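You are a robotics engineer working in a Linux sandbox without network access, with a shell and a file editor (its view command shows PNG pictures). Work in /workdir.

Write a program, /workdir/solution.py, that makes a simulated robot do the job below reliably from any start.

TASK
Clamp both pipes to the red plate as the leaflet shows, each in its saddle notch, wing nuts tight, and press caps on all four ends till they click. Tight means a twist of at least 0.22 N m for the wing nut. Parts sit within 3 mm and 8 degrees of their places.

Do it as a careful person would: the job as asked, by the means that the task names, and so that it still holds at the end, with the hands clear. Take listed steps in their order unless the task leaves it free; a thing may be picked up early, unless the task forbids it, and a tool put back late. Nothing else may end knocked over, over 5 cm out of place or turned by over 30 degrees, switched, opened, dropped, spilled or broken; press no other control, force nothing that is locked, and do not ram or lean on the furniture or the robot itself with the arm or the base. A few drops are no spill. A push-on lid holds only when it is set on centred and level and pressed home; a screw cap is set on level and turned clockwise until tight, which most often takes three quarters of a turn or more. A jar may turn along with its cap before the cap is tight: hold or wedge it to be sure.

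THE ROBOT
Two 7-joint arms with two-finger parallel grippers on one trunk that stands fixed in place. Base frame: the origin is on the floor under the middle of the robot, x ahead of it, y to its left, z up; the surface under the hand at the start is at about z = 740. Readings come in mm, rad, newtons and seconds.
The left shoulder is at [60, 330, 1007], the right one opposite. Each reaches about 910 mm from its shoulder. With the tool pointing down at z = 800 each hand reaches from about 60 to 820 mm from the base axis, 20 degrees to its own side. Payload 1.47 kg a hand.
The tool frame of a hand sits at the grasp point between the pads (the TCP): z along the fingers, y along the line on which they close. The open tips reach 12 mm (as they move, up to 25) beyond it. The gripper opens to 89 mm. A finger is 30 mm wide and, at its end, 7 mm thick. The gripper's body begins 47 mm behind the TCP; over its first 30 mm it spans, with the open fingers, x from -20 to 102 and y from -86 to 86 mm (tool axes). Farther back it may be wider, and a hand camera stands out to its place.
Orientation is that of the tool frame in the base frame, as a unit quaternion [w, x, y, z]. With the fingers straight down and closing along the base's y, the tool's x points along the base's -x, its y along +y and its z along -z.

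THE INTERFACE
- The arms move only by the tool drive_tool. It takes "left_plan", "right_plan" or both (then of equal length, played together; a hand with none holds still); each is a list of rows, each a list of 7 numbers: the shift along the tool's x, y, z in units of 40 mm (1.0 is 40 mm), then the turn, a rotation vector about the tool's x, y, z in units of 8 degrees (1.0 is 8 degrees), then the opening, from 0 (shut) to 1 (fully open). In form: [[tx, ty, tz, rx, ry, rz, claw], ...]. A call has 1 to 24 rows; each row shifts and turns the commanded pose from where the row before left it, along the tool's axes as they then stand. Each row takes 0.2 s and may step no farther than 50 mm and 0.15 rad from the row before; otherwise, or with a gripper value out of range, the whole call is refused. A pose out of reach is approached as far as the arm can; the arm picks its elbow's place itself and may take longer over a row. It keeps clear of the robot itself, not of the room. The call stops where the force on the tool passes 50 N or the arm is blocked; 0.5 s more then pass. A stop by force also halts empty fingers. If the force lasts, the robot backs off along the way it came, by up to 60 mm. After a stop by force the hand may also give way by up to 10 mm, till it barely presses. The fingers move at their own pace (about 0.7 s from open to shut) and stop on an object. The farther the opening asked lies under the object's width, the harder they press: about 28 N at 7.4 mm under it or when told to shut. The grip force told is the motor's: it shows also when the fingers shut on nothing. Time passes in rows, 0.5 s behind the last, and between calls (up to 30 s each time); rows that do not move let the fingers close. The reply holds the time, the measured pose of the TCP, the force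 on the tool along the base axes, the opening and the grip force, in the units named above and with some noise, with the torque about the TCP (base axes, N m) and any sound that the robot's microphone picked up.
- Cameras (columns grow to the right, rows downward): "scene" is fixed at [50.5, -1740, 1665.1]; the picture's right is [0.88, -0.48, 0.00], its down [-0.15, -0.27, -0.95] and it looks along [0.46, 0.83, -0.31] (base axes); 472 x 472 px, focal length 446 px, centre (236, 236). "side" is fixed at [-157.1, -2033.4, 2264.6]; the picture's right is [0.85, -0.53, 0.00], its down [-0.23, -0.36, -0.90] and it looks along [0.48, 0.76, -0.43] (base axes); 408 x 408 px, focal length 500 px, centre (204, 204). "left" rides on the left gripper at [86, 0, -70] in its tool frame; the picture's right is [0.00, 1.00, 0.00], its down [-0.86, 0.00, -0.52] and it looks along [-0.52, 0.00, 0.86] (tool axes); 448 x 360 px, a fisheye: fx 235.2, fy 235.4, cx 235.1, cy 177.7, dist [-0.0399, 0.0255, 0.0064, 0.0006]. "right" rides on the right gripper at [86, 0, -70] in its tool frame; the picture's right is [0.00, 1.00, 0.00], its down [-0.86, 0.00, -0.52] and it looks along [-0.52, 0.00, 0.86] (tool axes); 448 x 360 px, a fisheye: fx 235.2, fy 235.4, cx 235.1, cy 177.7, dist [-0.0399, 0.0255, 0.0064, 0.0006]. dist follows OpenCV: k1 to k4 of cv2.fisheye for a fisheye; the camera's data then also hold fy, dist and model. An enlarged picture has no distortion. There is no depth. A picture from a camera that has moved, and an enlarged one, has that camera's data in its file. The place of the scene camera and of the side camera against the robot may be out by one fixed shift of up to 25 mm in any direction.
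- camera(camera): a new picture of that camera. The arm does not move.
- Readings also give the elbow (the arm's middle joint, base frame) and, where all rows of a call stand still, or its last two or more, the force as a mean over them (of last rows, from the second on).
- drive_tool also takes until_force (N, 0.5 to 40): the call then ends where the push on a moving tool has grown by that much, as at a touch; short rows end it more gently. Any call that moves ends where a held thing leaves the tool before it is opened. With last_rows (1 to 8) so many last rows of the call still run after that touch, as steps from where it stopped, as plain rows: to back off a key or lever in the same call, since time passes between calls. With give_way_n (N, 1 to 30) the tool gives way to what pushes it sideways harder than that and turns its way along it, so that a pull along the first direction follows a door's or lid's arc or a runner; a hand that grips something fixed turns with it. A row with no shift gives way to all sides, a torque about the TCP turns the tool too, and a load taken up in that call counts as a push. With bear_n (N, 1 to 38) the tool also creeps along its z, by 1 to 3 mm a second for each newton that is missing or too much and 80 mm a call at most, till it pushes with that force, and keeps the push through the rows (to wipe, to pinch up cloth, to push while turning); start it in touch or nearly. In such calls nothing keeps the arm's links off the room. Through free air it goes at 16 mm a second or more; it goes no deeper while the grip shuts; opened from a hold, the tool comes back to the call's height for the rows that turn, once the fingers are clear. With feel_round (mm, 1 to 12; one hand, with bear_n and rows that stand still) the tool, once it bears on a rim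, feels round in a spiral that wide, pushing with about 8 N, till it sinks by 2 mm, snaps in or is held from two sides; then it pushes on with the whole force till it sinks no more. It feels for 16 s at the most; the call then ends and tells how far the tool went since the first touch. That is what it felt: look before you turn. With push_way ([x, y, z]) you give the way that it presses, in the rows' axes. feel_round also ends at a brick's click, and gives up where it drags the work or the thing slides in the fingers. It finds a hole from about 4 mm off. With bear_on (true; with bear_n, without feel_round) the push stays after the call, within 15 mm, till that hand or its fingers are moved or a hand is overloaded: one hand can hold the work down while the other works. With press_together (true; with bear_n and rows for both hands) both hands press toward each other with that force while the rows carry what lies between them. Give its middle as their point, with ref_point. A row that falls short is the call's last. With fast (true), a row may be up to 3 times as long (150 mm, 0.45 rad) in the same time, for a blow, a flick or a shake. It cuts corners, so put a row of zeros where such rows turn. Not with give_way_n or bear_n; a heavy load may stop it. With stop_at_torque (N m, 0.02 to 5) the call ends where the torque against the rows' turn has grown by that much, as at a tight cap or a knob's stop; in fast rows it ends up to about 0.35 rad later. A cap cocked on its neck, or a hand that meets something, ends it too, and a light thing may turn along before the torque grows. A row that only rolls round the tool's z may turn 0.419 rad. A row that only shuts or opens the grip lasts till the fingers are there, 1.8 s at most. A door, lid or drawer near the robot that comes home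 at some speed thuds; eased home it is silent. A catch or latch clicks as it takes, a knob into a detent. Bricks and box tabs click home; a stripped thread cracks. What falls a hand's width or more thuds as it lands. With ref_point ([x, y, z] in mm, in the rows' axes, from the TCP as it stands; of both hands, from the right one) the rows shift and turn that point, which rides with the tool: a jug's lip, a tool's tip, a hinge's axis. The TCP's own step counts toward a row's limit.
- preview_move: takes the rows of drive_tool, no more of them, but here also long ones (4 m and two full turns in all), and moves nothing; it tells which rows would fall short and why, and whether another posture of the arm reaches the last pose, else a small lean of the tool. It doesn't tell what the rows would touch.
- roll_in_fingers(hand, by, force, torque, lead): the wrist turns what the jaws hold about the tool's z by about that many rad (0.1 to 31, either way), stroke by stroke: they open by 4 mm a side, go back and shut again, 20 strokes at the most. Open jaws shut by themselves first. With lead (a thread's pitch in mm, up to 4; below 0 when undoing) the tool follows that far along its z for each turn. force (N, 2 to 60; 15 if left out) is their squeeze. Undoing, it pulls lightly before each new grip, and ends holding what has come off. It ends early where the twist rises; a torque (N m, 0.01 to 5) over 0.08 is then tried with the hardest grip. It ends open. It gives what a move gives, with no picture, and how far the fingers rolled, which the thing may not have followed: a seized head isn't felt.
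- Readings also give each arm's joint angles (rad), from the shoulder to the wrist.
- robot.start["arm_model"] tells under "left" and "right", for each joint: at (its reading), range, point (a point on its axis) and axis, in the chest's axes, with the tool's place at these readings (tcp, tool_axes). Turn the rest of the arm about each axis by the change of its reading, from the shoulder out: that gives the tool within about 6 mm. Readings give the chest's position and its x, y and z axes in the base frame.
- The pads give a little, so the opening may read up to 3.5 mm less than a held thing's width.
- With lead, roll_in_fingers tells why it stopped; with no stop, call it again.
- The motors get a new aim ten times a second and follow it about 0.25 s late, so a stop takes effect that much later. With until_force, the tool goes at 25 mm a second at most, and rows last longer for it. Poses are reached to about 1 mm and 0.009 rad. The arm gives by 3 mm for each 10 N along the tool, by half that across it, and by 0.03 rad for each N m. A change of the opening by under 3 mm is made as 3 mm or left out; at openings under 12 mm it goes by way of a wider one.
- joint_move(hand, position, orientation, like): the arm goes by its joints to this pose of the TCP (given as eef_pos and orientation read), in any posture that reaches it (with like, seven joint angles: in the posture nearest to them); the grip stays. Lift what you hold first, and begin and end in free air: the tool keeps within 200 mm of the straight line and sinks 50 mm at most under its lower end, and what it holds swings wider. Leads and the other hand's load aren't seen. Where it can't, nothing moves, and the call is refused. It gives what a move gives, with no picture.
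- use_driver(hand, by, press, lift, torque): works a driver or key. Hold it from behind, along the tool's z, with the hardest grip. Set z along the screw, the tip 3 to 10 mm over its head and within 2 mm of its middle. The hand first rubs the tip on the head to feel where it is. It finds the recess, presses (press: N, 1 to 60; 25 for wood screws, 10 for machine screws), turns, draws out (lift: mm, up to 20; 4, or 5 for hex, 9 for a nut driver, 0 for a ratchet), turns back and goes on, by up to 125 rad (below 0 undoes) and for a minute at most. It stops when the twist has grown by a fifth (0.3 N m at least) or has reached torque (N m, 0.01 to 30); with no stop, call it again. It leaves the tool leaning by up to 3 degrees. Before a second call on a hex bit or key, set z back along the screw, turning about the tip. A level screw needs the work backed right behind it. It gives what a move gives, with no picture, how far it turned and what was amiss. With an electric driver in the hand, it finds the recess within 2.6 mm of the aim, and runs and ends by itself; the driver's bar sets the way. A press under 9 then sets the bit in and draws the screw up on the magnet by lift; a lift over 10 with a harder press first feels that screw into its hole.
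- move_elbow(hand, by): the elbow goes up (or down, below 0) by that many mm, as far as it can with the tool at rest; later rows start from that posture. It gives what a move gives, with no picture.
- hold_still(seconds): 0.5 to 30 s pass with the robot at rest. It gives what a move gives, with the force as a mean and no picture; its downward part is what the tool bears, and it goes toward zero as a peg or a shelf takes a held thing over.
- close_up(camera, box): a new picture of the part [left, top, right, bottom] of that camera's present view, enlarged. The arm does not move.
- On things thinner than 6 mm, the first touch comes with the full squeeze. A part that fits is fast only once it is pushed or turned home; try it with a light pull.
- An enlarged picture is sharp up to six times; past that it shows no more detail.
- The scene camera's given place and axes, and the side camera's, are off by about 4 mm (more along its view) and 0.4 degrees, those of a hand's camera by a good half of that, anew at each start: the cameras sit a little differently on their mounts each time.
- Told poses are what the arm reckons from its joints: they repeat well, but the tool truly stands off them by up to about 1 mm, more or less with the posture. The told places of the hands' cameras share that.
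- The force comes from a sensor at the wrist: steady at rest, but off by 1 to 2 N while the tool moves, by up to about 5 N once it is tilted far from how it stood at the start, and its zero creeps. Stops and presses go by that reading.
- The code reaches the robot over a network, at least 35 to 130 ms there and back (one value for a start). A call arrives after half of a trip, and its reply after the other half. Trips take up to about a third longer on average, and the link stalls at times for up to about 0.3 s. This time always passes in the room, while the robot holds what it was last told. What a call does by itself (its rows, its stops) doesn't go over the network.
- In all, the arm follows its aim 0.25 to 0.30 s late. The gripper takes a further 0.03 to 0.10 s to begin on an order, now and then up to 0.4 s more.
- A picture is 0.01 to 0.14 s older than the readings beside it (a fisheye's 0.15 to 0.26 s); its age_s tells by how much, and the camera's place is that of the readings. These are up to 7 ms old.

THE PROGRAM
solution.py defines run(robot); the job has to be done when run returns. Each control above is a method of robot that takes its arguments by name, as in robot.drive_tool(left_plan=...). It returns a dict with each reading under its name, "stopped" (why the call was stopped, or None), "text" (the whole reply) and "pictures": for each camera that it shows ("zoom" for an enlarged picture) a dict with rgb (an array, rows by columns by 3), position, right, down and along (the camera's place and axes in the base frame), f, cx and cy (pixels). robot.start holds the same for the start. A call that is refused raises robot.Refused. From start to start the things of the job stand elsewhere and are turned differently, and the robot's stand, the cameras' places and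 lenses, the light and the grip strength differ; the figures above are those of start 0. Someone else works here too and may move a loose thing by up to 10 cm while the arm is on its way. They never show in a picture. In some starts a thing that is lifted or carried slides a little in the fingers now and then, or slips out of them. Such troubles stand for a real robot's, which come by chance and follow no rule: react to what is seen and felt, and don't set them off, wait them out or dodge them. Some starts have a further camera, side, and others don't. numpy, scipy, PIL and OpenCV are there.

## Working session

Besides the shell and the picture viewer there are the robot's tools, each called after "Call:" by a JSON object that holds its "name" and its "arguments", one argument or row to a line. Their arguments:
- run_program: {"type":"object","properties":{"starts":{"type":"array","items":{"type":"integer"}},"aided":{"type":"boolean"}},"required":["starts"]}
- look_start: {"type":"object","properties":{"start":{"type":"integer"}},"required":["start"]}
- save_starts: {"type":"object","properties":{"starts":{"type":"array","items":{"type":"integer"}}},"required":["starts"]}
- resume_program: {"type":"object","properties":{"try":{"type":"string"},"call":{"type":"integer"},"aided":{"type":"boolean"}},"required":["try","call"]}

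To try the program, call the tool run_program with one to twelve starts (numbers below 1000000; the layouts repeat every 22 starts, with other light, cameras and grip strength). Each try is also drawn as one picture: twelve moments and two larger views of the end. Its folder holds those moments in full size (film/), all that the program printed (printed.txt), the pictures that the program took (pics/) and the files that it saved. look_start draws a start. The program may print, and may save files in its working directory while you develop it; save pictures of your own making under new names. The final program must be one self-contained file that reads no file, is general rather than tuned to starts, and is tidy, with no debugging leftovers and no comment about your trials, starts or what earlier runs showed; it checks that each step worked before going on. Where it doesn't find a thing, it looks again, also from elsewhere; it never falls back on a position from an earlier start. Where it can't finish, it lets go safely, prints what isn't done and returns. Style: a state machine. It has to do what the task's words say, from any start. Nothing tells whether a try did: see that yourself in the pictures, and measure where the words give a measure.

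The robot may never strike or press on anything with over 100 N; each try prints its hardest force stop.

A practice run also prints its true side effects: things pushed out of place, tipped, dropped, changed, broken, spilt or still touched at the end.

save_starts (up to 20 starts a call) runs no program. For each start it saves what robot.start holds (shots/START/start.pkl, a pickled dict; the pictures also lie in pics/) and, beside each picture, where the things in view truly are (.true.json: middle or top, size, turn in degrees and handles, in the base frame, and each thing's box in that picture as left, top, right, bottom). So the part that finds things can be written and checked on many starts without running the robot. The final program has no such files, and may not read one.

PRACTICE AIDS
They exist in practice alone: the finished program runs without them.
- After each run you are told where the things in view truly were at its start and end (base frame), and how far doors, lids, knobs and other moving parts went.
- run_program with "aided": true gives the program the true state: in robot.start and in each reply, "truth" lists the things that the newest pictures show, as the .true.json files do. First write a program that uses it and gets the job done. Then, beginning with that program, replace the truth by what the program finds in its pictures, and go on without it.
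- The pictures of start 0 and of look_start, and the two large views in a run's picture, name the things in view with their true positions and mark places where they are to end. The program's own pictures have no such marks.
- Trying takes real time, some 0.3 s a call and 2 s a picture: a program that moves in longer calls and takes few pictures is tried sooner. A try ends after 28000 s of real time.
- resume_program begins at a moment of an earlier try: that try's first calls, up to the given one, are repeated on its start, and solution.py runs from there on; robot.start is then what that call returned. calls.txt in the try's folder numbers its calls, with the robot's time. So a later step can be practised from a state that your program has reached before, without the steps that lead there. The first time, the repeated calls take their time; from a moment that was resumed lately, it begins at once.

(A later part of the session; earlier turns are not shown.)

```bash
cd /workdir; cat src/d_kinds.py
```

```text
# ---------------------------------------------------------------- the kinds of parts

# The doubt in a part's shift and turn.
ON_A_LEVEL = (6, 6, 1, 1e-6, 1e-6, 0.15)
ANYHOW = (5, 5, 5, 0.2, 0.2, 0.2)


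def patches(plan, mask, area):
    """The middles of the mask's patches of about that area; a patch of two or three times as much is split."""
    labels, count = ndimage.label(mask > 0.5)
    shares = np.bincount(labels.ravel(), minlength=count + 1) * plan.cell ** 2 / area
    middles = []
    for label in 1 + np.flatnonzero((shares[1:] > 0.3) & (shares[1:] < 3.5)):
        points = plan.points[labels == label]
        along = points @ np.linalg.eigh(np.cov(points.T))[1][:, -1]
        pieces = np.array_split(points[along.argsort()], max(1, int(shares[label] + 0.25)))
        middles += [piece.mean(axis=0) for piece in pieces]
    return middles


def bearing(vector):
    return np.arctan2(vector[1], vector[0])


def unit(vector):
    return np.asarray(vector, float) / norm(vector)


def distinct(items, alike):
    """The items, without those that are like an earlier one."""
    kept = []
    for item in items:
        if not any(alike(item, other) for other in kept):
            kept.append(item)
            yield item


class Kind:
    """What a kind of part looks like, how it comes to rest and where it can be gripped."""

    name = ''
    shapes = []
    colour = ''
    area = 0.0
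    rests = [(np.eye(4), np.pi)]    # poses on a level surface, each with the turn after which it looks the same
    pinches = []                    # lines along which the fingers can close on it: middle, direction, width
    least_score = 0.6
    spacing = 25.0                  # the least distance between two such parts
    rack_height, least_wood = 0.0, 1.0          # how high it lies on the rack, and how much wood then shows round it
    view_height, view_ahead = 170.0, 25.0       # where the camera goes for a close look

    def __init__(self):
        self.cloud = wireframe([solid for shape in self.shapes for solid in shape.solids])
        self.marks = self.shapes                # the shapes whose outline is sharp against the table
        self.telling = corners(self.shapes)     # what has to show for the part to be spotted

    @property
    def radius(self):
        return np.linalg.norm(corners(self.marks) - self.middle(np.eye(4)), axis=1).max()

    def middle(self, pose):
        return corners(self.marks, pose).mean(axis=0)

    def underside(self, pose):
        return corners(self.shapes, pose)[:, 2].min()

    def ground(self, view, point):
        """The point of the plate, the rack or the table on which a thing seen at the point would lie."""
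        plate = view.arm.plate
        wood = sample(view.mask('yellow'), view.project(point + np.r_[ring(22), ring(30)])).mean() > self.least_wood
        on_plate = over_plate(plate, along_sight(view, point, at(plate)[2]), -2)
        level, half = at(plate)[2] if on_plate else view.arm.table + self.rack_height * wood, self.middle(self.rests[0][0])[2]
        return along_sight(view, point, level + half) - (0, 0, half)

    def spot(self, plan):
        """Rough poses of such parts in the plan, each with a score."""
        found = []
        for middle in patches(plan, plan.mask(self.colour), self.area):
            ground = self.ground(plan.view, middle)
            found.append(max((recognise(plan.view, self.colour, ground, 14, self.shapes, raised(rest, ground[2]),
                                        np.arange(0, period, 10 * DEG)) for rest, period in self.rests),
                             key=lambda entry: entry[0]))
        return [(score, pose) for score, pose in found if score > self.least_score]

    def variants(self, pose):
        """The poses that a part spotted in that pose may really have."""
        return [pose]

    def seek(self, views, near, known, close):
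        """Likely poses of such a part that lies anyhow near the point, best first."""
        if close:
            found = hunt(views, self.shapes, self.colour, near, 12, near[2] + np.arange(-12, 13, 4), attitudes(22.5 * DEG), known, 64)
        else:
            found = hunt(views, self.shapes, self.colour, near, 115, views[0].arm.table + np.arange(4, 85, 8), attitudes(36 * DEG), known, 100)
        dev_note('seek', *[score for score, _ in found[:3]])
        return [self.righted(pose) for score, pose in found if score > 0.45]

    def measure(self, views, guess):
        """The exact pose of a part that lies anyhow, and how well it matches the views."""
        middle = shift(*self.middle(np.eye(4)))
        pose, support = fit([shape.moved(inv(middle)) for shape in self.marks], views, guess @ middle, ANYHOW, (5, 3, 1.5, 1))
        return self.righted(pose @ inv(middle)), support

    def righted(self, pose):
        """The same pose, told with the z axis as high as the part's symmetry allows."""
        return pose

    def settled(self, pose):
        """Roughly the pose that the part takes when it is let go while touching a level."""
        pose = self.righted(pose)
        if tilt(pose) > UPRIGHT:
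            return pose
        return shift(*at(pose)[:2], self.underside(pose) - self.underside(np.eye(4))) @ turn(z=heading(pose))

    def seats(self, place):
        """The poses in which the part can be set on its place."""
        return [place, place @ turn(z=np.pi)]

    def drags(self, pose):
        """Ways to set the shut fingertips on the part's top, to draw it over the table."""
        cloud = carry(pose, self.cloud)
        top = cloud[cloud[:, 2] > cloud[:, 2].max() - 0.5]
        middle = top.mean(axis=0)
        grips = [grasp(point, quarters * np.pi / 2, 0, 0, offset, cost=6 + quarters % 2 + abs(offset) / 4 + norm(point - middle) / 10)
                 for point in distinct(sorted(top, key=lambda point: norm(point - middle)), lambda a, b: norm(a - b) < 15)
                 for quarters in (2, 0, 1, 3) for offset in (7, -7, 11, -11)]
        return [grip._replace(tool=inv(pose) @ grip.tool) for grip in grips]

    def clasps(self, pose):
        """Further grips, from several sides, for a part that lies askew or hemmed in."""
        grips = []
        for (point, direction, width), side in itertools.product(self.pinches, (1, -1)):
            across, point = side * pose[:3, :3] @ unit(direction), carry(pose, point)
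            slope = np.arcsin(np.clip(across[2], -1, 1))
            if abs(slope) < 42 * DEG:
                hand = upright(point, bearing(across) - np.pi / 2) @ turn(x=-slope)
                for lean, offset, depth in itertools.product((0, 25, 45, -18), (0, -7, 7, -11, 11), (7, 3)):
                    tool = hand @ turn(y=lean * DEG) @ shift(-offset, 0, depth - tip_reach(width))
                    short = max(0.0, self.underside(pose) + 0.6 - lowest(tool, width)) / -tool[2, 2]
                    if depth - short > (1 if depth > 5 else 2.9):
                        cost = 2 + abs(slope) / (12 * DEG) + abs(lean) / 15 + abs(offset) / 4 + (7 - depth + short) / 2
                        grips.append(Grip(inv(pose) @ tool @ shift(z=-short), width, cost))
        return grips


class Saddle(Kind):
    colour = 'green'
    area = 2500.0
    pinches = [((0, y, 6.8), direction, width) for y, direction, width in (
        (0, (0, 1, 0), 67.7), (0, (1, 0, 0), 30.2), (22, (1, 0, 0), 30.2), (-22, (1, 0, 0), 30.2), (0, (0, 0, 1), 13.6))]

    def __init__(self, name, notches_up):
        self.name, self.notches_up = name, notches_up
        self.shapes = [saddle_shape().moved(np.eye(4) if notches_up else shift(z=SADDLE_HEIGHT) @ turn(y=np.pi))]
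        super().__init__()

    def stripes(self, view, pose):
        """How unevenly the top is lit along its length: notches show as stripes."""
        along = np.linspace(-28, 28, 57)
        lines = [carry(pose, np.c_[np.full(57, x), along, np.full(57, 12.0)]) for x in (-8, 8)]
        light = np.mean([sample(view.layer('light'), view.project(line)) for line in lines], axis=0)
        return np.std(light - np.polyval(np.polyfit(along, light, 2), along)) / light.mean()

    def spot(self, plan):
        return [(score, pose) for score, pose in super().spot(plan)
                if (self.stripes(plan.view, pose) > 0.027) == self.notches_up]

    def grips(self, pose):
        top = (0, 0, SADDLE_HEIGHT)
        ends = [grasp(top, yaw, 67.7, 11, offset, cost=abs(offset) / 5) for yaw in (0, np.pi) for offset in (0, -9, 9)]
        return ends + [grasp(top, yaw, 30.2, 11 if self.notches_up else 5.5, offset, cost=1 + abs(offset) / 5)
                       for yaw in (-np.pi / 2, np.pi / 2) for offset in (0, -10, 10, -20, 20)]


class Nut(Kind):
    name = 'wing nut'
    shapes = [nut_shape()]
    colour = 'yellow'
    area = 420.0
    on_hub, on_wings = (shift(z=z) @ turn(y=slant * DEG) @ shift(z=-10) for z, slant in ((7.5, 92), (6.8, 122)))
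    rests = [(on_hub, 2 * np.pi), (np.eye(4), np.pi)]
    pinches = [((0, 0, 15), (0, 1, 0), 38.6), ((0, 0, 4), (1, 0, 0), 16.4), ((0, 0, 5.6), (0, 0, 1), 15.6)]
    least_score = 0.45
    spacing = 16.0

    def variants(self, pose):
        if tilt(pose) < UPRIGHT:
            return [pose]
        ground = shift(*carry(pose, (0, 0, 10))[:2], self.underside(pose) + 0.5) @ turn(z=bearing(pose[:3, 2]))
        return [ground @ self.on_hub, ground @ self.on_wings]

    def grips(self, pose):
        """Standing, it is taken by the tips or flats of its wings; lying flat, across its outline."""
        if tilt(pose) < UPRIGHT:
            return [grasp((0, 0, 15), yaw, 38.6, 11) for yaw in (0, np.pi)] + self.flats(7.3)
        if abs(pose[2, 1]) > 0.15 or abs(pose[2, 2]) > 0.6:
            return []
        outline, tips = self.shapes[0].corners * (0, 1, 1), self.underside(pose) + 1
        grips = [grasp((*carry(pose, (0, 0, 10))[:2], tips), bearing(pose[:3, 2]) + flip, 20, 0, offset, cost=3 + abs(offset) / 5)
                 for flip in (np.pi / 2, -np.pi / 2) for offset in (0, -9, 9)]
        for skew in np.array([0, 12, -12, 24, -24, 55, -55, 72, -72]) * DEG:
            across, along = np.array([0, np.cos(skew), np.sin(skew)]), np.array([0, -np.sin(skew), np.cos(skew)])
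            a, b = outline[np.argsort(outline @ across)[[0, -1]]]
            stagger = abs((b - a) @ along) / 2
            middle = (*carry(pose, (a + b) / 2)[:2], tips)
            grips += [grasp(middle, bearing(pose[:3, :3] @ along) + flip, (b - a) @ across, 0, offset, lean * DEG,
                            cost=abs(offset + 5) / 5 + stagger + lean / 3)
                      for flip, offset, lean in itertools.product((np.pi, 0), (-5, -10, 3, 7, 11), (0, 7))
                      if abs(offset) + stagger < 13.5]
        return [grip._replace(tool=inv(pose) @ grip.tool) for grip in grips]

    def flats(self, depth):
        return [grasp((0, 0, 20), yaw, 4.4, depth, cost=6) for yaw in (np.pi / 2, -np.pi / 2)]

    def seats(self, place):
        return [raised(place, STUD_TOP - STACK_TOP) @ turn(z=yaw * DEG) for yaw in range(0, 360, 45)]


class Cap(Kind):
    """Its frame lies in its middle, with x toward the open end."""

    name = 'cap'
    shapes = [Shape('yellow', [carry(ALONG_X, np.r_[rod(10.45, -9.6, 9.6), rod(9.9, -10.2, 10.2)])])]
    colour = 'cap'
    area = 480.0
    rests = [(shift(z=10.5), np.pi)]
    pinches = [((0, 0, 0), direction, 21) for direction in ((0, 1, 0), (0, 1, 1), (0, 0, 1), (0, -1, 1), (1, 0, 0))]
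    rack_height, least_wood = 6.5, 0.45

    def spot(self, plan):
        """Which end is open does not show from above; until it is seen, it is taken to be the far one."""
        return [(score, pose if pose[0, 0] > 0 else pose @ turn(z=np.pi)) for score, pose in super().spot(plan)]

    def right_way_round(self, view, pose):
        """Whether the end that faces the camera is open or shut as the pose has it."""
        end = np.sign((at(view.pose) - at(pose)) @ pose[:3, 0])
        inner, rim = (sample(view.layer('light'), view.project(carry(pose @ ALONG_X, ring(radius, 10 * end, 36))))
                      for radius in (6.5, 8.9))
        dev_note('mouth', end, float(np.median(np.abs(np.log(inner / rim)))))
        return (np.median(np.abs(np.log(inner / rim))) > 0.05) == (end > 0)

    def righted(self, pose):
        return pose @ turn(x=np.arctan2(-pose[2, 1], pose[2, 2]))

    def grips(self, pose):
        return [grasp((0, 0, 0), yaw, 21, 5.5, offset) for yaw, offset in ((0, -9.5), (np.pi, 9.5))]

    def seats(self, place):
        return [place]


class Cover(Kind):
    name = 'cover plate'
    shapes = [Shape('any', [slab(15, 34.3, 0, COVER_HEIGHT)])]
    colour = 'plain'
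    pinches = [((0, y, COVER_HEIGHT / 2), direction, width) for y, direction, width in (
        (0, (0, 1, 0), 68.6), (0, (1, 0, 0), 30), (22, (1, 0, 0), 30), (-22, (1, 0, 0), 30), (0, (0, 0, 1), 4.5))]
    least_score = 0.62
    rack_height, least_wood = 15.5, 0.04

    def __init__(self):
        super().__init__()
        self.marks = [Shape('any', [outline]) for outline in (slab(14.85, 34.05, COVER_HEIGHT, COVER_HEIGHT),
                                                              ring(4.7, COVER_HEIGHT))]

    def spot(self, plan):
        """Steel may look like the table, so a cover is found by its dark hole, its straight edges and its even top."""
        view = plan.view
        light = np.log(plan.redraw(view.layer('light')) + 0.02)
        hole = cv2.GaussianBlur(light, (0, 0), 7 / plan.cell) - cv2.GaussianBlur(light, (0, 0), 2 / plan.cell)
        peaks = (hole == ndimage.maximum_filter(hole, 9)) & (hole > 0.15) & plan.valid
        plain, found = view.mask('plain'), []
        for point in plan.points[peaks]:
            ground = shift(*self.ground(view, point))
            rim = view.project(self.middle(ground) + ring(10))
            shade = sample(view.layer('light'), np.r_[view.project([self.middle(ground)]), rim])
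            if sample(plain, rim).mean() > 0.85 and shade[0] < 0.8 * shade[1:].min():
                poses = [ground @ turn(z=yaw) for yaw in np.arange(0, 180, 3) * DEG]
                pose = max(poses, key=lambda pose: self.edged(view, pose))
                found.append((self.edged(view, pose) - 2.5 * max(0, self.mottled(view, pose) - 0.06), pose))
        return [(score, pose) for score, pose in found if score > self.least_score]

    def edged(self, view, pose):
        """How clearly the picture changes across the edges of a cover in that pose."""
        points = [(x, y, COVER_HEIGHT) for x in (-15, 15) for y in np.linspace(-30, 30, 11)]
        points += [(x, y, COVER_HEIGHT) for y in (-34.3, 34.3) for x in np.linspace(-11, 11, 4)]
        outward = np.array(points) * (np.abs(points) >= (15, 34, np.inf)) / (15, 34.3, 1)
        shades = np.array([[sample(channel, view.project(carry(pose, points + outward * offset)))
                            for channel in cv2.split(view.balanced())] for offset in (-3, -1, 1, 3)])
        return float(np.tanh(np.abs(shades[1:] - shades[0]).mean(axis=1).max(axis=0) / 0.11).mean())

    def mottled(self, view, pose):
        """How unevenly the top of a cover in that pose is lit."""
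        points = np.array([point for point in grid((-10, 10), (-28, 28), COVER_HEIGHT, 5) if norm(point[:2]) > 9])
        light = np.log(sample(view.layer('light'), view.project(carry(pose, points))) + 0.02)
        return float(np.std(light - points @ np.linalg.lstsq(points, light, rcond=None)[0]))

    def righted(self, pose):
        return pose if pose[2, 2] > 0 else pose @ shift(z=COVER_HEIGHT) @ turn(y=np.pi)

    def grips(self, pose):
        return [grasp((0, 0, COVER_HEIGHT), quarters * np.pi / 2, 30 if quarters % 2 else 68.6, depth,
                      cost=quarters % 2 + 2 * (7 - depth)) for quarters in range(4) for depth in (7, 4.4)]


class Pipe(Kind):
    spacing = 2000.0
    view_height, view_ahead = 270.0, 70.0

    def __init__(self, name, half_span, depth, bend, holds):
        self.name, self.half_span, self.depth, self.holds = name, half_span, depth, holds
        self.shapes = pipe_shapes(half_span, depth, bend)
        super().__init__()
        self.marks = self.shapes[:1]
        self.telling = block((-10, 70), (-half_span - 16, half_span + 16), (0,))

    def hexagons(self, pose):
        return carry(pose, [(0, self.half_span, 0), (0, -self.half_span, 0)])

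    def pairs(self, brass):
        """The poses that put the pipe's hexagons on two of the points."""
        return [shift(*(a + b) / 2) @ turn(z=bearing(b - a) - np.pi / 2) @ turn(x=np.arcsin(unit(b - a)[2]))
                for a, b in itertools.permutations(brass, 2) if abs(norm(b - a) - 2 * self.half_span) < 7]

    def spot(self, plan):
        """A pipe is a pair of brass hexagons, the right way apart, with a shiny leg behind each."""
        view = plan.view
        brass = [along_sight(view, point, view.arm.table + 13) for point in patches(plan, plan.mask('yellow'), 450)]
        poses = [raised(pose, -2) @ turn(y=3 / self.depth) for pose in self.pairs(brass)]
        found = [(min(self.shiny(view, pose, side) for side in (-1, 1)), pose) for pose in poses]
        return [(score, pose) for score, pose in found if score > self.least_score]

    def shiny(self, view, pose, side):
        """The share of a leg that shows brighter than what lies beside it."""
        across = np.arange(-16, 17, 2.0)
        points = carry(pose, [(x, side * self.half_span + y, 0) for x in np.linspace(15, 100, 10) for y in across])
        shade = sample(view.layer('steel'), view.project(points)).reshape(10, -1)
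        seen = view.shows(points).reshape(10, -1).all(axis=1)
        shines = shade[:, 3:-3].max(axis=1) > 1.25 * np.maximum(shade[:, 0], shade[:, -1])
        return shines[seen].sum() / max(seen.sum(), 4)

    def seek(self, views, near, known, close):
        """The hexagons are found in space first, and then the slope of the legs."""
        table, others, brass = views[0].arm.table, cKDTree(known), []
        masks = [cv2.GaussianBlur(view.mask('yellow'), (0, 0), 6 * view.focal[0] / norm(at(view.pose) - near)) for view in views]
        for view in views:
            plan = Plan(view, table + 35, near[:2] - 220, near[:2] + 220, 1.5)
            for point in patches(plan, plan.mask('yellow'), 400):
                sight = along_sight(view, point, table + np.arange(8, 100.0)[:, None])
                votes = np.mean([sample(mask, other.project(sight)) for other, mask in zip(views, masks)], axis=0)
                brass.append((votes.max(), sight[votes.argmax()]))
        brass = [point for votes, point in sorted(brass, key=lambda entry: -entry[0])
                 if votes > 0.4 and others.query(point)[0] > 12]
        poses = [pose @ turn(y=slope * DEG) for pose in self.pairs(list(distinct(brass, lambda a, b: norm(a - b) < 12)))
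                 for slope in range(-30, 31, 3)]
        found = [(np.mean([agreement(self.shapes[1:], view, pose, 3) for view in views]), pose)
                 for pose in poses if self.underside(pose) > table - 6]
        found.sort(key=lambda entry: -entry[0])
        dev_note('seek', len(brass), *[float(score) for score, _ in found[:3]])
        return [pose for score, pose in found]

    def measure(self, views, guess):
        pose, support = fit(self.shapes, views, guess, (4, 4, 4, 0.05, 0.05, 0.05), (4, 2, 1))
        return pose, (2 * support + np.mean([agreement(self.marks, view, pose, 1) for view in views])) / 3

    def drags(self, pose):
        return []

    def grips(self, pose):
        return [grasp((x, side * self.half_span, 0), np.pi, 16, 7, lean=lean * DEG, cost=cost)
                for side in (1, -1) for cost, x in enumerate(self.holds) for lean in (0, 15, 30)]

    def seats(self, place):
        return [place]


UPRIGHT = 35 * DEG      # tilted less, a part falls back onto its foot
LOWER, UPPER = Saddle('lower saddle', True), Saddle('upper saddle', False)
INNER, OUTER = Pipe('inner pipe', 65, 140, 30, (36,)), Pipe('outer pipe', 105, 180.6, 48, (110, 32))
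COVER, NUT, CAP = Cover(), Nut(), Cap()
PIPES = (INNER, OUTER)
KINDS = (INNER, OUTER, LOWER, UPPER, COVER, CAP, NUT)


class Part:
    """A part in a pose, spotted with that score from that far away; view is the close picture that it was measured in."""

    def __init__(self, kind, pose, score=1.0, distance=0.0, view=None):
        self.kind, self.pose, self.score, self.distance, self.view = kind, pose, score, distance, view

    @property
    def cloud(self):
        return carry(self.pose, self.kind.cloud)

    @property
    def middle(self):
        return self.kind.middle(self.pose)

    @property
    def doubtful(self):
        return self.score < self.kind.least_score + 0.15

    def seen_by(self, arm):
        return self.view is not None and self.view.arm is arm


# A kind of part and its place on the plate.
Step = namedtuple('Step', 'kind place')

PIPE_PLACE = shift(-117.5, 0, 17)
CAP_ON_TOP = 21.35      # how far above a hexagon's middle that of a cap lies when it rests on it
CAP_HOME = -18.7        # from the middle of a hexagon to that of its cap
CLEAR_THE_WAY = Step(None, None)
STEPS = ([Step(LOWER, raised(stud, PAD_TOP)) for stud in STUDS]
         + [Step(INNER, PIPE_PLACE), Step(OUTER, PIPE_PLACE)]
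         + [Step(UPPER, raised(stud, STACK_TOP - COVER_HEIGHT - SADDLE_HEIGHT)) for stud in STUDS]
         + [Step(COVER, raised(stud, STACK_TOP - COVER_HEIGHT)) for stud in STUDS]
         + [Step(NUT, raised(stud, STACK_TOP)) for stud in STUDS]
         + [Step(CAP, PIPE_PLACE @ shift(CAP_HOME, y)) for y in (105, 65, -65, -105)])
FINISHED_CLOUD = np.vstack([carry(step.place, step.kind.cloud) for step in STEPS])
```

```bash
cd /workdir; cat src/e_bench.py
```

```text
# ---------------------------------------------------------------- the bench

TABLE_TINT = (0.9, 1.0, 1.06)
TRAVEL_HEIGHT = 125.0
FRONT = -190.0      # how far before the plate's middle a part may be put
LEAFLET_CLOUD = grid((0, 150), (-212, 212), 0, 6) @ [[1, 0, 260 / 150], [0, 1, 0], [0, 0, 1]]


def find_plate(view):
    """A rough pose of the plate from the red patch in the view; its size tells its height."""
    level = 766.0
    for _ in range(2):
        plan = Plan(view, level, (350, -350), (850, 350), 2.0)
        patch = plan.largest(plan.mask('red') > 0.5)[:, :2].astype(np.float32)
        if len(patch) < 5000:
            return None
        middle, sides, angle = cv2.minAreaRect(patch)
        scale = 270.2 / max(sides)
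        eye = at(view.pose)
        centre = eye + (np.r_[middle, level] - eye) * scale
        level = centre[2]
    if abs(min(sides) * scale - 177) > 10:
        return None
    return shift(*centre) @ turn(z=(angle * DEG + np.pi / 4) % (np.pi / 2) - np.pi / 4)


def find_leaflet(view):
    """The pose of the middle of the leaflet's foot, from the white margin along it."""
    margin = [Shape('paper', [block((0, 15), (-212, 212), (0,))])]
    score, foot = recognise(view, 'paper', carry(view.arm.plate, (150, 0, 0)), np.array([110, 250]), margin,
                            shift(z=view.arm.table), np.arange(-16, 17, 2) * DEG, 3.0)
    return foot if score > 0.15 else None


def calibrate(arm, plate, height):
    """Measure the plate and the camera's true seat on the hand, from pictures of the plate and the fingers."""
    views = []
    for twist in (130, 45, -45, -130):
        point = carry(plate, (-20, 0, height))
        arm.move(arm.within_reach(upright(point, arm.easy_yaw(point) + arm.side * twist * DEG)))
        views.append(arm.zoom(corners(PLATE, plate)))
    plate, _ = fit(PLATE, views[:1], plate, (10, 10, 10, 1e-6, 1e-6, 0.05), (12, 6, 3))
    arm.move(upright(carry(plate, (-60, arm.side * 330, 175)), np.pi))
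    sightings = list(itertools.product(views, PLATE))
    for opening in (60, 25):
        arm.grip(opening)
        arm.rest()
        fingers = finger_shape(arm.opening)
        sightings.append((arm.zoom(carry(arm.aim, fingers.corners[fingers.corners[:, 2] > -5]), 12), fingers))

    def unpack(x):
        return MOUNT @ shift(*x[:3]) @ turn(*x[3:6]), nudge(plate, np.r_[x[6:9], 0, 0, x[9]])

    def placing(x):
        mount, pose = unpack(x)
        return [inv(mount) if shape.colour == 'dark' else inv(view.tool @ mount) @ pose for view, shape in sightings]

    x, support = align(sightings, placing, (4, 4, 6, 0.01, 0.01, 0.01, 10, 10, 10, 0.03), (8, 5, 3, 2, 1.2, 1))
    if support < 0.45:
        raise Trouble('the pictures of the plate and the fingers do not agree')
    arm.mount, arm.plate = unpack(x)


def off_sight(view, point, others):
    """How near the line of sight through the point passes to the nearest of the others."""
    eye = at(view.pose)
    return np.linalg.norm(np.cross(others - eye, (point - eye) / norm(point - eye)), axis=1).min()


class Bench:
    """What is known to lie on the table, and the ways over it."""

    def __init__(self, robot):
        self.arms = self.left, self.right = Arm(robot, 'left'), Arm(robot, 'right')
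        self.leaflet = None
        self.rack = np.zeros((0, 3))
        self.loose = []
        self.mounted = []
        self.tried_grips = []

    @property
    def plate(self):
        return self.left.plate

    @property
    def table(self):
        return self.left.table

    def assembly(self):
        return np.vstack([carry(self.plate, PLATE_CLOUD), self.leaflet] + [part.cloud for part in self.mounted])

    def obstacles(self, besides=None):
        return np.vstack([self.assembly(), self.rack] + [part.cloud for part in self.loose if part is not besides])

    def parts(self, kind):
        return [part for part in self.loose if part.kind is kind]

    def wanted(self, kind):
        """How many parts of the kind are not yet mounted."""
        return sum(step.kind is kind for step in STEPS) - sum(part.kind is kind for part in self.mounted)

    def in_the_way(self, part):
        """Whether the part has to be moved while it can still be gripped."""
        room = cKDTree(carry(self.plate, FINISHED_CLOUD)[:, :2]).query(part.middle[:2])[0]
        return room < {NUT: 60 if tilt(part.pose) > UPRIGHT else 38, COVER: 42, UPPER: 42}.get(part.kind, 0)

    def nearest_arm(self, point):
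        return self.left if point[1] > 0 else self.right

    def free_spots(self, besides, room):
        """Points of the table with so much room round them, now and when the job is done."""
        spots = carry(self.plate, grid((FRONT, 60), (-480, 480), -PLATE_HEIGHT, 20))
        taken = [self.obstacles(besides), carry(self.plate, FINISHED_CLOUD)]
        taken += [carry(pipe.pose, grid((0, 140), (-65, 65), 0, 20)) for pipe in self.parts(INNER) + self.parts(OUTER)]
        return spots[cKDTree(np.vstack(taken)[:, :2]).query(spots[:, :2])[0] > room]

    def acquaint(self, arm, height):
        """Let the arm find the plate and calibrate its camera."""
        for x, y, z in ((600, 110, 1070), (540, 0, 1040), (650, 220, 1060)):
            arm.move(arm.within_reach(upright((x, arm.side * y, z), np.pi)), opening=FULL_OPENING)
            view = arm.look()
            plan = Plan(view, 740, (400, -300), (700, 300), 4.0)
            arm.grey = np.float32(np.median(plan.redraw(view.rgb)[plan.valid & (plan.mask('red') < 0.1)], axis=0) / TABLE_TINT)
            view.layers.clear()
            plate = find_plate(view)
            if plate is not None:
                calibrate(arm, plate, height)
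                return self.touch_plate(arm)
        raise Trouble('the plate was not found')

    def touch_plate(self, arm):
        """The fingertips tell the plate's height more exactly than the camera, whose seat is set right by it."""
        tool = upright(carry(arm.plate, (-45, 0, tip_reach(0))), np.pi)
        arm.move(at_height(tool, at(arm.aim)[2]), raised(tool, 30), opening=0)
        arm.move(raised(tool, 6), step=10)
        error = at(arm.touch_down(12))[2] - at(tool)[2]
        dev_note('plate touch', error)
        if abs(error) < 3:
            arm.plate, arm.mount = raised(arm.plate, error), raised(arm.mount, -error)
        arm.move(raised(tool, 150))

    def locate_leaflet(self, arm):
        for x, y in ((-30, 0), (-60, 80), (0, -80)):
            point = carry(arm.plate, (x, y, 310))
            arm.move(arm.within_reach(upright(point, arm.easy_yaw(point) - arm.side * 130 * DEG)), opening=FULL_OPENING)
            foot = find_leaflet(arm.look())
            if foot is not None:
                self.leaflet = carry(foot, LEAFLET_CLOUD)
                return
        raise Trouble('the leaflet was not found')

    def travel(self, arm, goal, load=None, opening=None):
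        """Take the hand, and the points of its load, to the goal: over all parts and round the leaflet."""
        hang = 0 if load is None else max(at(pose)[2] - carry(pose, load)[:, 2].min() - 30 for pose in (arm.aim, goal))
        height = max(self.table + TRAVEL_HEIGHT + max(hang, 0), min(at(arm.aim)[2], at(goal)[2]))
        up, over = (at_height(pose, max(height, at(pose)[2])) for pose in (arm.aim, goal))
        poses, paper = arm.between(up, over, 12), cKDTree(self.leaflet)
        near = any(clearance(pose, FULL_OPENING, self.leaflet) < 12
                   or load is not None and paper.query(carry(pose, load))[0].min() < 15 for pose in poses)
        front = self.leaflet[:, 0].min() - 90
        way = [up] + [shift(x=min(0, front - at(pose)[0])) @ pose for pose in (up, over) if near] + [over]
        if load is None:
            arm.move(*way, goal, opening=opening)
        else:
            poses = arm.path(way, 20, up)
            points = np.r_[load, wireframe([block(*box.T) for box in hand_boxes(arm.opening)])]
            heights = ndimage.maximum_filter1d(self.least_heights(poses, points), 3)
            heights[-1] = max(heights[-1], at(goal)[2])
            arm.move(*map(at_height, poses, heights), goal, step=22)

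    def least_heights(self, poses, points):
        """How low each tool pose may lie for the points to clear everything; a load kept low cannot fall far."""
        def cells(points):
            return tuple(np.clip((points[:, :2] + (0, 1000)) / 4, 0, 499).astype(int).T)

        things = self.obstacles()
        unboxed = [part.cloud[:, 2].max() for part in self.loose if part.kind is not CAP]
        tops = np.full((500, 500), min(max(unboxed, default=self.table), self.table + 25))
        np.maximum.at(tops, cells(things), things[:, 2])
        tops = ndimage.maximum_filter(tops, 9) + 10
        return np.array([at(pose)[2] + (tops[cells(carry(pose, points))] - carry(pose, points)[:, 2]).max() for pose in poses])

    def park(self, arm):
        """Go as far toward home as the arm's posture allows, and the rest of the way by the joints."""
        if not arm.parked:
            high = at_height(arm.aim, max(at(arm.aim)[2], self.table + 180))
            goals = (arm.home, shift(at(arm.home)[0] - at(high)[0]) @ high)
            with contextlib.suppress(Trouble):
                self.travel(arm, next((goal for goal in goals if arm.reaches(high, goal)), high))
            arm.unwind()

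    def retire(self, arm):
        """Open the hand, draw it back from wherever it is, and park it."""
        if not arm.parked:
            arm.grip(arm.opening + 8)
            back = arm.aim @ shift(z=-30)
            arm.follow(arm.path([back, at_height(back, max(at(back)[2], self.table + 180))], 20))
            arm.aim = arm.measured()
            self.park(arm)

    def call(self, arm):
        """Make room for the arm."""
        self.park(self.right if arm is self.left else self.left)

    def hover(self, arm, goal):
        """Bring the open hand as near to the goal as its reach and the leaflet allow."""
        self.call(arm)
        goal = arm.within_reach(goal)
        while clearance(goal, FULL_OPENING, self.leaflet) < 15:
            goal = shift(-10) @ goal
        if not arm.parked and not arm.reaches(goal):
            self.park(arm)
        self.travel(arm, goal, opening=FULL_OPENING)

    def overlook(self, arm, point, height):
        """Bring the camera to that height over the point, with the hand on the robot's side of it."""
        self.hover(arm, upright((point[0] - at(MOUNT)[0], point[1], self.table + height + at(MOUNT)[2]), np.pi))

    def circle(self, arm, point, span):
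        """Pictures from three sides of all that lies within span of the point."""
        sighted, views = carry(MOUNT, (0, 0, np.clip(2.3 * span, 215, 420))), []
        for twist in np.copysign(115 * DEG, arm.twist(arm.aim)) * np.array([1, 0, -1]):
            self.hover(arm, upright(point, arm.easy_yaw(point) + twist) @ shift(*-sighted))
            views.append(arm.zoom([point], span))
        return views

    def find(self, arm, kind, near, guesses):
        """A part that lies anyhow near the point, or None. The guesses are poses to be tried first."""
        known = self.lookalike_edges(kind.shapes[0].colour)

        def rough_poses():
            yield from guesses
            yield from kind.seek(self.circle(arm, near, kind.radius + 115), near, known, close=False)

        for guess in itertools.islice(distinct(rough_poses(), lambda a, b: norm(kind.middle(a) - kind.middle(b)) < 20), 3):
            middle = kind.middle(guess)
            views = self.circle(arm, middle, kind.radius + 25)
            poses = distinct([guess] + kind.seek(views, middle, known, close=True),
                             lambda a, b: gap(a, b)[0] < 8 and gap(a, b)[1] < 25 * DEG)
            fits = [kind.measure(views, pose) for pose in itertools.islice(poses, 8)]
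            dev_note('fits', *[f'{support:.2f}' for _, support in fits])
            for pose, support in sorted(fits, key=lambda entry: -entry[1])[:1]:
                part = Part(kind, pose, view=views[1])
                if support > 0.45 and self.believable(part, views):
                    return part
        return None

    def believable(self, part, views):
        """Whether each of the part's marks shows well in some view, and it is neither a known part nor a drawing."""
        others = [other.middle for other in self.loose + self.mounted if other.kind not in PIPES]
        return (all(norm(other - part.middle) > 6 for other in others)
                and cKDTree(self.leaflet).query(part.middle)[0] > 12
                and all(max(agreement([mark], view, part.pose, 1) for view in views) > 0.5 for mark in part.kind.marks))

    def lookalike_edges(self, colour):
        """Points on the known things that show edges in that colour."""
        points = [self.leaflet, self.rack] + [carry(self.plate, PLATE_EDGES)] * (colour == 'any')
        return np.vstack(points + [wireframe(shape.moved(part.pose).solids) for part in self.loose + self.mounted
                                   for shape in part.kind.shapes if colour in ('any', shape.colour)])

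    def survey(self, turn_number):
        """Look the whole table over; each turn does so from other places."""
        x, y = at(self.plate)[:2] + ((0, 0), (-40, 50), (30, -50))[turn_number % 3]
        for arm in sorted(self.arms, key=lambda arm: arm.parked):
            for ahead, aside in ((140, 130), (-40, 110), (-40, 370), (140, 370)):
                self.overlook(arm, (x + ahead, y + arm.side * aside), 335)
                self.notice(arm.look())
        if not len(self.rack):
            self.rack = np.vstack([self.rack] + [carry(at_height(part.pose, self.table), grid((-31, 31), (-31, 31), 6.5, 5))
                                                 for part in self.parts(CAP) + self.parts(COVER)])

    def notice(self, view, kinds=KINDS, close=False):
        """Add the parts that show in the view; a close view overrules earlier sightings and drops the doubtful ones."""
        eye = at(view.pose)
        reach = 1.3 * (eye[2] - self.table)
        plan = Plan(view, self.table + 10, np.maximum(eye[:2] - reach, (230, -720)), eye[:2] + (reach / 3, reach), 1.5)
        for part in self.loose[:] if close else ():
            if norm((eye - part.middle)[:2]) < 0.6 * reach and view.shows(carry(part.pose, part.kind.telling), 8).all():
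                part.distance = np.inf
                if part.doubtful:
                    self.loose.remove(part)
        for kind in filter(self.wanted, kinds):
            for score, pose in sorted(kind.spot(plan), key=lambda entry: -entry[0]):
                hidden = not view.shows(carry(pose, kind.telling), 8).all()
                part = Part(kind, pose, score, norm(eye - at(pose)) + 300 * hidden)
                same = [other for other in self.loose if norm(other.middle - part.middle)
                        < (kind.spacing if other.kind is kind else min(kind.spacing, other.kind.spacing, 25))]
                if (all(type(other.kind) is type(kind) and part.distance < other.distance - 5 for other in same)
                        and off_sight(view, part.middle, self.lookalikes(kind)) > 14):
                    self.loose = [other for other in self.loose if other not in same] + [part]
        others = cKDTree(self.lookalikes(NUT))
        self.loose = [part for part in self.loose if part.kind is not NUT or others.query(part.middle)[0] > 20]
        for kind in kinds:
            surplus = sorted(self.parts(kind), key=lambda part: -part.score)[self.wanted(kind):]
            self.loose = [part for part in self.loose if not (part in surplus and part.doubtful)]

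    def lookalikes(self, kind):
        """Points on things that might be mistaken for a loose part of that kind."""
        points = [self.leaflet] + [carry(self.plate @ stud, block((0,), (0,), range(0, 50, 7))) for stud in STUDS]
        points += [part.middle for part in self.mounted]
        if kind is NUT:
            points += [part.middle + ring(14, -8, 8) for part in self.parts(CAP)]
        if kind in (NUT, CAP):
            points += [part.kind.hexagons(part.pose) for part in self.loose + self.mounted if part.kind in PIPES]
            points += [part.kind.hexagons(part.pose @ shift(CAP_HOME)) for part in self.mounted if part.kind in PIPES]
        return np.vstack(points)
```

```bash
cd /workdir; cat src/b_vision.py; cat src/x10.py src/x5.py
```

```text
# ---------------------------------------------------------------- pictures

class View:
    """A picture of a hand camera, with the hand's pose and opening at that moment."""

    def __init__(self, picture, arm):
        self.arm = arm
        self.opening = arm.opening
        self.rgb = np.asarray(picture['rgb'])
        self.size = np.array(self.rgb.shape[1::-1])
        self.focal = np.array([picture['f'], picture.get('fy', picture['f'])])
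        self.centre = np.array([picture['cx'] - 0.3, picture['cy'] - 0.4])
        self.bend = picture['dist'] if picture.get('model') == 'fisheye' else None
        u, _, vt = np.linalg.svd(np.c_[picture['right'], picture['down'], picture['along']])
        told = shift(*picture['position'])
        told[:3, :3] = u @ vt
        self.tool = told @ inv(MOUNT)
        self.layers = {}

    @property
    def pose(self):
        return self.tool @ self.arm.mount

    def pixels(self, points):
        """Where points given in the camera's frame show in the picture."""
        off_axis = np.maximum(np.hypot(points[:, 0], points[:, 1]), 1e-9)
        if self.bend is None:
            radius = off_axis / np.maximum(points[:, 2], 1e-3)
        else:
            angle = np.arctan2(off_axis, points[:, 2])
            radius = angle * np.polyval([*self.bend[::-1], 1], angle ** 2)
        return self.centre + self.focal * points[:, :2] * (radius / off_axis)[:, None]

    def project(self, points):
        return self.pixels(carry(inv(self.pose), points))

    def shows(self, points, margin=3.0):
        """Which points lie in the picture and are not hidden by the gripper, grown by margin."""
        uv = self.project(points)
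        seen = ((uv > 3) & (uv < self.size - 4)).all(axis=1)
        eye = at(self.arm.mount)
        rays = carry(inv(self.tool), points) - eye
        rays[rays == 0] = 1e-9
        for low, high in sight_boxes(self.opening):
            a, b = (low - margin - eye) / rays, (high + margin - eye) / rays
            enter, leave = np.minimum(a, b).max(axis=1), np.maximum(a, b).min(axis=1)
            seen &= (enter > leave) | (enter > 1) | (leave < 0)
        return seen

    def behind_plate(self, points):
        """Which points the plate hides."""
        plate = self.arm.plate
        if plate is None:
            return np.zeros(len(points), bool)
        top, underside = (over_plate(plate, along_sight(self, points, at(plate)[2] - depth), 0.7) for depth in (0, 6))
        return (top | underside) & (points[:, 2] < at(plate)[2] - 7)

    def layer(self, colour):
        """How strongly each pixel shows the colour, in units of the table's brightness."""
        if colour not in self.layers:
            red, green, blue = cv2.split(self.balanced())
            strength = {'red': lambda: np.maximum(red - np.maximum(green, blue), 0),
                        'not red': lambda: -self.layer('red'),
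                        'green': lambda: np.maximum(green - np.maximum(red, blue), 0),
                        'yellow': lambda: np.maximum(np.minimum(red, green) - blue, 0),
                        'any': lambda: cv2.merge([red, green, blue]),
                        'steel': lambda: np.minimum(np.minimum(red, green), blue),
                        'light': lambda: np.maximum(np.maximum(red, green), blue),
                        'dark': lambda: -self.layer('light')}
            self.layers[colour] = strength[colour]()
        return self.layers[colour]

    def balanced(self):
        if 'all' not in self.layers:
            self.layers['all'] = cv2.GaussianBlur(self.rgb.astype(np.float32), (0, 0), 0.8) / self.arm.grey
        return self.layers['all']

    def mask(self, colour):
        """How surely each pixel has the colour, from 0 to 1."""
        light = self.layer('light') + 0.05
        if colour == 'paper':
            return ramp(self.balanced()[..., 0], 0.9, 1.5) * ramp(self.layer('steel') / light, 0.6, 0.75)
        if colour == 'plain':
            return 1 - np.maximum.reduce([self.mask(other) for other in ('red', 'green', 'yellow')])
        low, high = {'red': (0.33, 0.48), 'green': (0.12, 0.25), 'yellow': (0.12, 0.25), 'cap': (0.45, 0.6)}[colour]
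        return ramp(self.layer('yellow' if colour == 'cap' else colour) / light, low, high)


def along_sight(view, points, level):
    """Where the view's lines of sight through the points meet the level."""
    eye = at(view.pose)
    return eye + (points - eye) * (level - eye[2]) / (points[..., 2:] - eye[2])


def ramp(values, zero, one):
    return np.clip((values - zero) / (one - zero), 0, 1)


def sample(image, uv):
    return ndimage.map_coordinates(image, [uv[..., 1], uv[..., 0]], order=1, mode='nearest')


def silhouette(view, shape, seen):
    """Points on the shape's outline, in its own frame, and their outward normals in the picture.

    seen is the shape's pose in the camera's frame.
    """
    covered = np.zeros(view.rgb.shape[:2], np.uint8)
    points, normals = [np.zeros((0, 3))], [np.zeros((0, 2))]
    for number, solid in enumerate(shape.solids + shape.hiders):
        uv = np.clip(view.pixels(carry(seen, solid)), -3000, 3000)
        hull = cv2.convexHull(uv.astype(np.float32), clockwise=False, returnPoints=False)[:, 0]
        cv2.fillConvexPoly(covered, np.round(uv[hull] * 16).astype(np.int32), 1, shift=4)
        for a, b in zip(hull, np.roll(hull, -1)):
            along = uv[b] - uv[a]
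            length = norm(along)
            if length > 1 and number < len(shape.solids):
                count = max(1, int(length / 4))
                share = (np.arange(count)[:, None] + 0.5) / count
                points.append(solid[a] * (1 - share) + solid[b] * share)
                normals.append(np.tile([along[1] / length, -along[0] / length], (count, 1)))
    points, normals = np.vstack(points), np.vstack(normals)
    outside = view.pixels(carry(seen, points)) + 2 * normals
    keep = ((outside > 3) & (outside < view.size - 4)).all(axis=1) & (sample(covered, outside) == 0)
    return points[keep], normals[keep]


def find_edges(image, uv, normals, reach):
    """For each point, where along its normal the image falls (a colour image: changes) most, and by how much."""
    steps = np.arange(-reach - 2, reach + 2.01, 0.5)
    line = uv[:, None] + steps[:, None] * normals[:, None]
    profiles = np.array([sample(channel, line) for channel in cv2.split(image)])
    falls = profiles[..., :-6] - profiles[..., 6:]
    fall = falls[0] if len(falls) == 1 else np.abs(falls).mean(axis=0)
    best = fall[:, 1:-1].argmax(axis=1) + 1
    before, peak, after = (fall[np.arange(len(uv)), best + k] for k in (-1, 0, 1))
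    fine = np.clip(0.5 * (before - after) / np.minimum(before - 2 * peak + after, -1e-9), -1, 1)
    return steps[best + 3] + 0.5 * fine, peak


# Points of an outline with their normals, the edges found for them in a picture, and the mm to a pixel there.
Match = namedtuple('Match', 'points normals edges grain clear hidden')


def align(sightings, placing, slack, reaches, within=0.6):
    """Find the parameters x that lay the outlines of shapes on the edges in pictures.

    sightings lists (view, shape), and placing(x) gives each shape's pose in its camera's frame.
    x starts at 0 and is held there within about slack; reaches are the mm searched in each round.
    Returns x and the share of the visible outline that lies on an edge.
    """
    slack = np.asarray(slack, float)
    x = np.zeros(len(slack))

    def match(reach):
        found = []
        for (view, shape), seen in zip(sightings, placing(x)):
            points, normals = silhouette(view, shape, seen)
            if shape.colour == 'dark':
                keep = points[:, 2] > shape.corners[:, 2].max() - 27
            else:
                keep = view.shows(carry(view.pose @ seen, points), 0.7)
            points, normals = points[keep], normals[keep]
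            uv = view.pixels(carry(seen, points))
            grain = carry(seen, points)[:, 2] / view.focal[0]
            span = max(1.5, reach / np.median(grain)) if keep.any() else 1.5
            offsets, contrast = find_edges(view.layer(shape.colour), uv, normals, min(span, 60))
            hidden = view.behind_plate(carry(view.pose @ seen, points))
            found.append(Match(points, normals, uv + offsets[:, None] * normals, grain, (contrast > 0.05) & ~hidden, hidden))
        return found

    def misses(values, found):
        return np.concatenate([((view.pixels(carry(seen, each.points)) - each.edges) * each.normals).sum(axis=1) * each.grain
                               for (view, _), seen, each in zip(sightings, placing(values), found)])

    for reach in reaches:
        found = match(reach)
        clear = np.concatenate([each.clear for each in found])
        if clear.sum() < 12:
            return x, 0.0
        spread = max(0.25, reach / 4)
        weight = np.sqrt(40 * len(sightings) / clear.sum()) / spread

        def cost(scaled):
            miss = misses(scaled * slack, found)[clear] / spread
            return np.r_[np.sign(miss) * np.sqrt(np.log1p(miss ** 2)) * weight * spread, scaled]

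        x = least_squares(cost, x / slack, diff_step=None, max_nfev=12).x * slack
    found = match(2.5 * within)
    whole = Match(*map(np.concatenate, zip(*found)))
    on_edge = whole.clear & (np.abs(misses(x, found)) < np.maximum(within, 1.2 * whole.grain))
    return x, float(np.average(on_edge, weights=1 - 0.75 * whole.hidden)) if len(on_edge) > 12 else 0.0


def fit(shapes, views, guess, slack, reaches=(6, 3, 1.5, 1), axes=np.eye(4)):
    """The pose near guess at which shapes match the views, and how well they do (0 to 1).

    slack is the doubt in its shift and turn along the given axes.
    """
    sightings = list(itertools.product(views, shapes))
    cameras = [inv(view.pose) for view, _ in sightings]
    local = inv(axes) @ guess

    def placing(x):
        pose = axes @ nudge(local, x)
        return [camera @ pose for camera in cameras]

    x, support = align(sightings, placing, slack, reaches)
    return axes @ nudge(local, x), support


def agreement(shapes, view, pose, within=0.6):
    """The share of the shapes' outline, in that very pose, that lies within so many mm of an edge."""
    return align([(view, shape) for shape in shapes], lambda x: [inv(view.pose) @ pose] * len(shapes), (), (), within)[1]


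class Plan:
    """A view redrawn as a map of one level, seen from above; rows run along x, columns along y."""

    def __init__(self, view, level, low, high, cell):
        self.view, self.level, self.low, self.cell = view, level, np.asarray(low, float), cell
        xs, ys = np.meshgrid(np.arange(low[0], high[0], cell), np.arange(low[1], high[1], cell), indexing='ij')
        self.points = np.stack([xs, ys, np.full(xs.shape, level)], axis=-1)
        flat = self.points.reshape(-1, 3)
        self.uv = view.project(flat).reshape(*xs.shape, 2).astype(np.float32)
        sight = at(view.pose) - flat
        steep = np.hypot(sight[:, 0], sight[:, 1]) < 1.45 * sight[:, 2]
        self.valid = (view.shows(flat) & steep).reshape(xs.shape)

    def redraw(self, image):
        return cv2.remap(image, self.uv, None, cv2.INTER_LINEAR)

    def mask(self, colour):
        return self.redraw(self.view.mask(colour)) * self.valid

    def free_of(self, points):
        """Where the plan shows none of the points."""
        cells = np.round((along_sight(self.view, points, self.level)[:, :2] - self.low) / self.cell).astype(int)
        covered = np.zeros(self.valid.shape, bool)
        covered[tuple(cells[((cells >= 0) & (cells < covered.shape)).all(axis=1)].T)] = True
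        return self.valid & ~ndimage.maximum_filter(covered, 2 * round(3 / self.cell) + 1)

    def largest(self, mask):
        """The points of the mask's largest patch."""
        labels, count = ndimage.label(mask)
        return self.points[labels == 1 + np.bincount(labels.ravel(), minlength=2)[1:].argmax()]


def stamp(view, shapes, pose, middle, cell, size):
    """How the shapes in that pose show in a plan of the view, so many cells wide, round the point middle."""
    inside = np.zeros((size, size), np.uint8)
    for solid in (solid for shape in shapes for solid in shape.solids):
        flat = (along_sight(view, carry(pose, solid), middle[2]) - middle)[:, 1::-1] / cell + size // 2
        cv2.fillConvexPoly(inside, cv2.convexHull(np.round(flat * 16).astype(np.int32)), 1, shift=4)
    return inside.astype(np.float32)


def recognise(view, colour, near, radius, shapes, rest, yaws, cell=1.0):
    """Lay the shapes, resting in the pose rest turned by each yaw, over the colour around near.

    rest has its true height. Returns the best score (1 is a perfect match) and its pose.
    """
    level = corners(shapes, rest)[:, 2].mean()
    half = int(np.abs(corners(shapes, rest) - (0, 0, level)).max() * 1.3 / cell + 8)
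    plan = Plan(view, level, near[:2] - radius - half * cell, near[:2] + radius + half * cell, cell)
    mask = plan.mask(colour).astype(np.float32)
    best = (-1.0, None)
    for yaw in yaws:
        inside = stamp(view, shapes, shift(*near[:2]) @ turn(z=yaw) @ rest, np.r_[near[:2], level], cell, 2 * half + 1)
        around = cv2.dilate(inside, np.ones((7, 7), np.uint8)) - inside
        score = cv2.matchTemplate(mask, inside / inside.sum() - around / around.sum(), cv2.TM_CCORR)
        row, column = np.unravel_index(score.argmax(), score.shape)
        if score.max() > best[0]:
            best = (float(score.max()), shift(*plan.points[row + half, column + half, :2]) @ turn(z=yaw) @ rest)
    return best


def edge_field(image):
    """An image's edges as complex numbers with twice their angle; a clear edge has a size of nearly 1."""
    slopes = np.atleast_3d(cv2.Sobel(image, cv2.CV_32F, 1, 0) + 1j * cv2.Sobel(image, cv2.CV_32F, 0, 1))
    field = (slopes ** 2).mean(axis=2)
    return field / (np.abs(field) + 0.06)


def attitudes(step, most_tilt=np.pi):
    """Turns that cover all ways in which a part may lie, but for half turns about its own z."""
    return [turn(z=swing) @ turn(y=slant) @ turn(z=spin - swing)
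            for slant in np.arange(0, most_tilt + 0.01, step)
            for swing in np.linspace(0, 2 * np.pi, max(1, round(2 * np.pi * np.sin(slant) / step)), endpoint=False)
            for spin in np.arange(0, np.pi - 0.01, step / 2)]


def hunt(views, shapes, colour, near, radius, levels, turns, known, size):
    """For each turn, the place near a point where the shapes best explain the colour and the edges in all views.

    Edges on the known points do not count. Returns scores and poses, best first.
    """
    middle = corners(shapes).mean(axis=0)
    half = radius + 1.15 * np.linalg.norm(corners(shapes) - middle, axis=1).max()
    cell = 2 * half / size
    plans = [[Plan(view, level, near[:2] - half, near[:2] + half - cell / 2, cell) for view in views] for level in levels]
    clues = fft.fft2(np.complex64([[(edge_field(plan.redraw(plan.view.layer(shapes[0].colour))) * plan.free_of(known),
                                     plan.mask(colour)) for plan in row] for row in plans]))
    inner = np.linalg.norm(plans[0][0].points[..., :2] - near[:2], axis=-1) <= radius
    found = []
    for attitude in turns:
        insides = [stamp(view, shapes, shift(*near) @ attitude @ shift(*-middle), near, cell, size) for view in views]
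        patterns = np.complex64([(edge_field(inside), inside) for inside in insides])
        patterns *= np.float32((0.6, 0.4))[:, None, None] / np.abs(patterns).sum(axis=(2, 3), keepdims=True) / len(views)
        spectra = fft.fft2(fft.ifftshift(patterns, axes=(2, 3))).conj()
        scores = fft.ifft2(np.einsum('lvfij,vfij->lij', clues, spectra)).real * inner
        level, row, column = np.unravel_index(scores.argmax(), scores.shape)
        found.append((float(scores.max()), shift(*plans[level][0].points[row, column]) @ attitude @ shift(*-middle)))
    return sorted(found, key=lambda entry: -entry[0])
class Counter(Counter):
    def __getattr__(s, k):
        f = getattr(s.robot, k)
        def g(**kw):
            s.n += 1; r = f(**kw); s.last = r
            if isinstance(r, dict) and r.get('truth'): s.__dict__['seen'] = r['truth']
            return r
        return g
def truth(job):
    t = job.arm.robot.__dict__.get('seen') or []
    return str([(e['name'][:5], e['centre'], e['yaw'], e['tilt'], e['foot_top_z']) for e in t if norm(np.array(e['centre'][:2]) - at(job.place)[:2]) < 10]).replace('.0', '')
def profile(self, n, label, step=3, **o):
    arm, out = self.arm, []
    h0 = heading(arm.measured())
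    for k in range(n):
        self.turn_nut(step * DEG, step=0.03, **o); out.append(float(arm.reading('ft_torque')[2]))
        if out[-1] > 0.5: break
    print('    P', label, round(h0 / DEG), out, arm.opening, arm.reading('contact_force'))
    return len(out) > 2 and out[-1] - out[-3] < 0.25
def tighten(self):
    arm = self.arm
    self.grip_wings()
    print('    P gripped', truth(self))
    soft = profile(self, 30, 'first')
    if not soft:
        profile(self, 8, 'undo', -3)
        soft = profile(self, 30, 'again')
    if not soft:
        self.turn_nut(-25 * DEG); arm.press(25)
        soft = profile(self, 30, 'pressed', bear_n=25)
    arm.grip(50); arm.aim = arm.measured(); arm.move(raised(arm.aim, 10)); arm.zoom(corners(NUT.marks, self.part.pose)); print('    P after', truth(self)); arm.move(raised(arm.aim, 45), step=15)
    return 'check'
Job.tighten = tighten
_check = Job.check
Job.check = lambda self: 'next_step' if NO_PIPES and self.part.kind in (UPPER, COVER) else _check(self)
NO_PIPES = False
@guarded
def run(robot):
    job = Job(robot); job.steps = [CLEAR_THE_WAY] + [s for s in STEPS if s.kind is not CAP and not (NO_PIPES and s.kind in PIPES)]
    drive(robot, job, stop=lambda job, state: job.troubles >= 4)
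@guarded
def run(robot):
    drive(robot, stop=lambda job, state: job.troubles >= 4)
```

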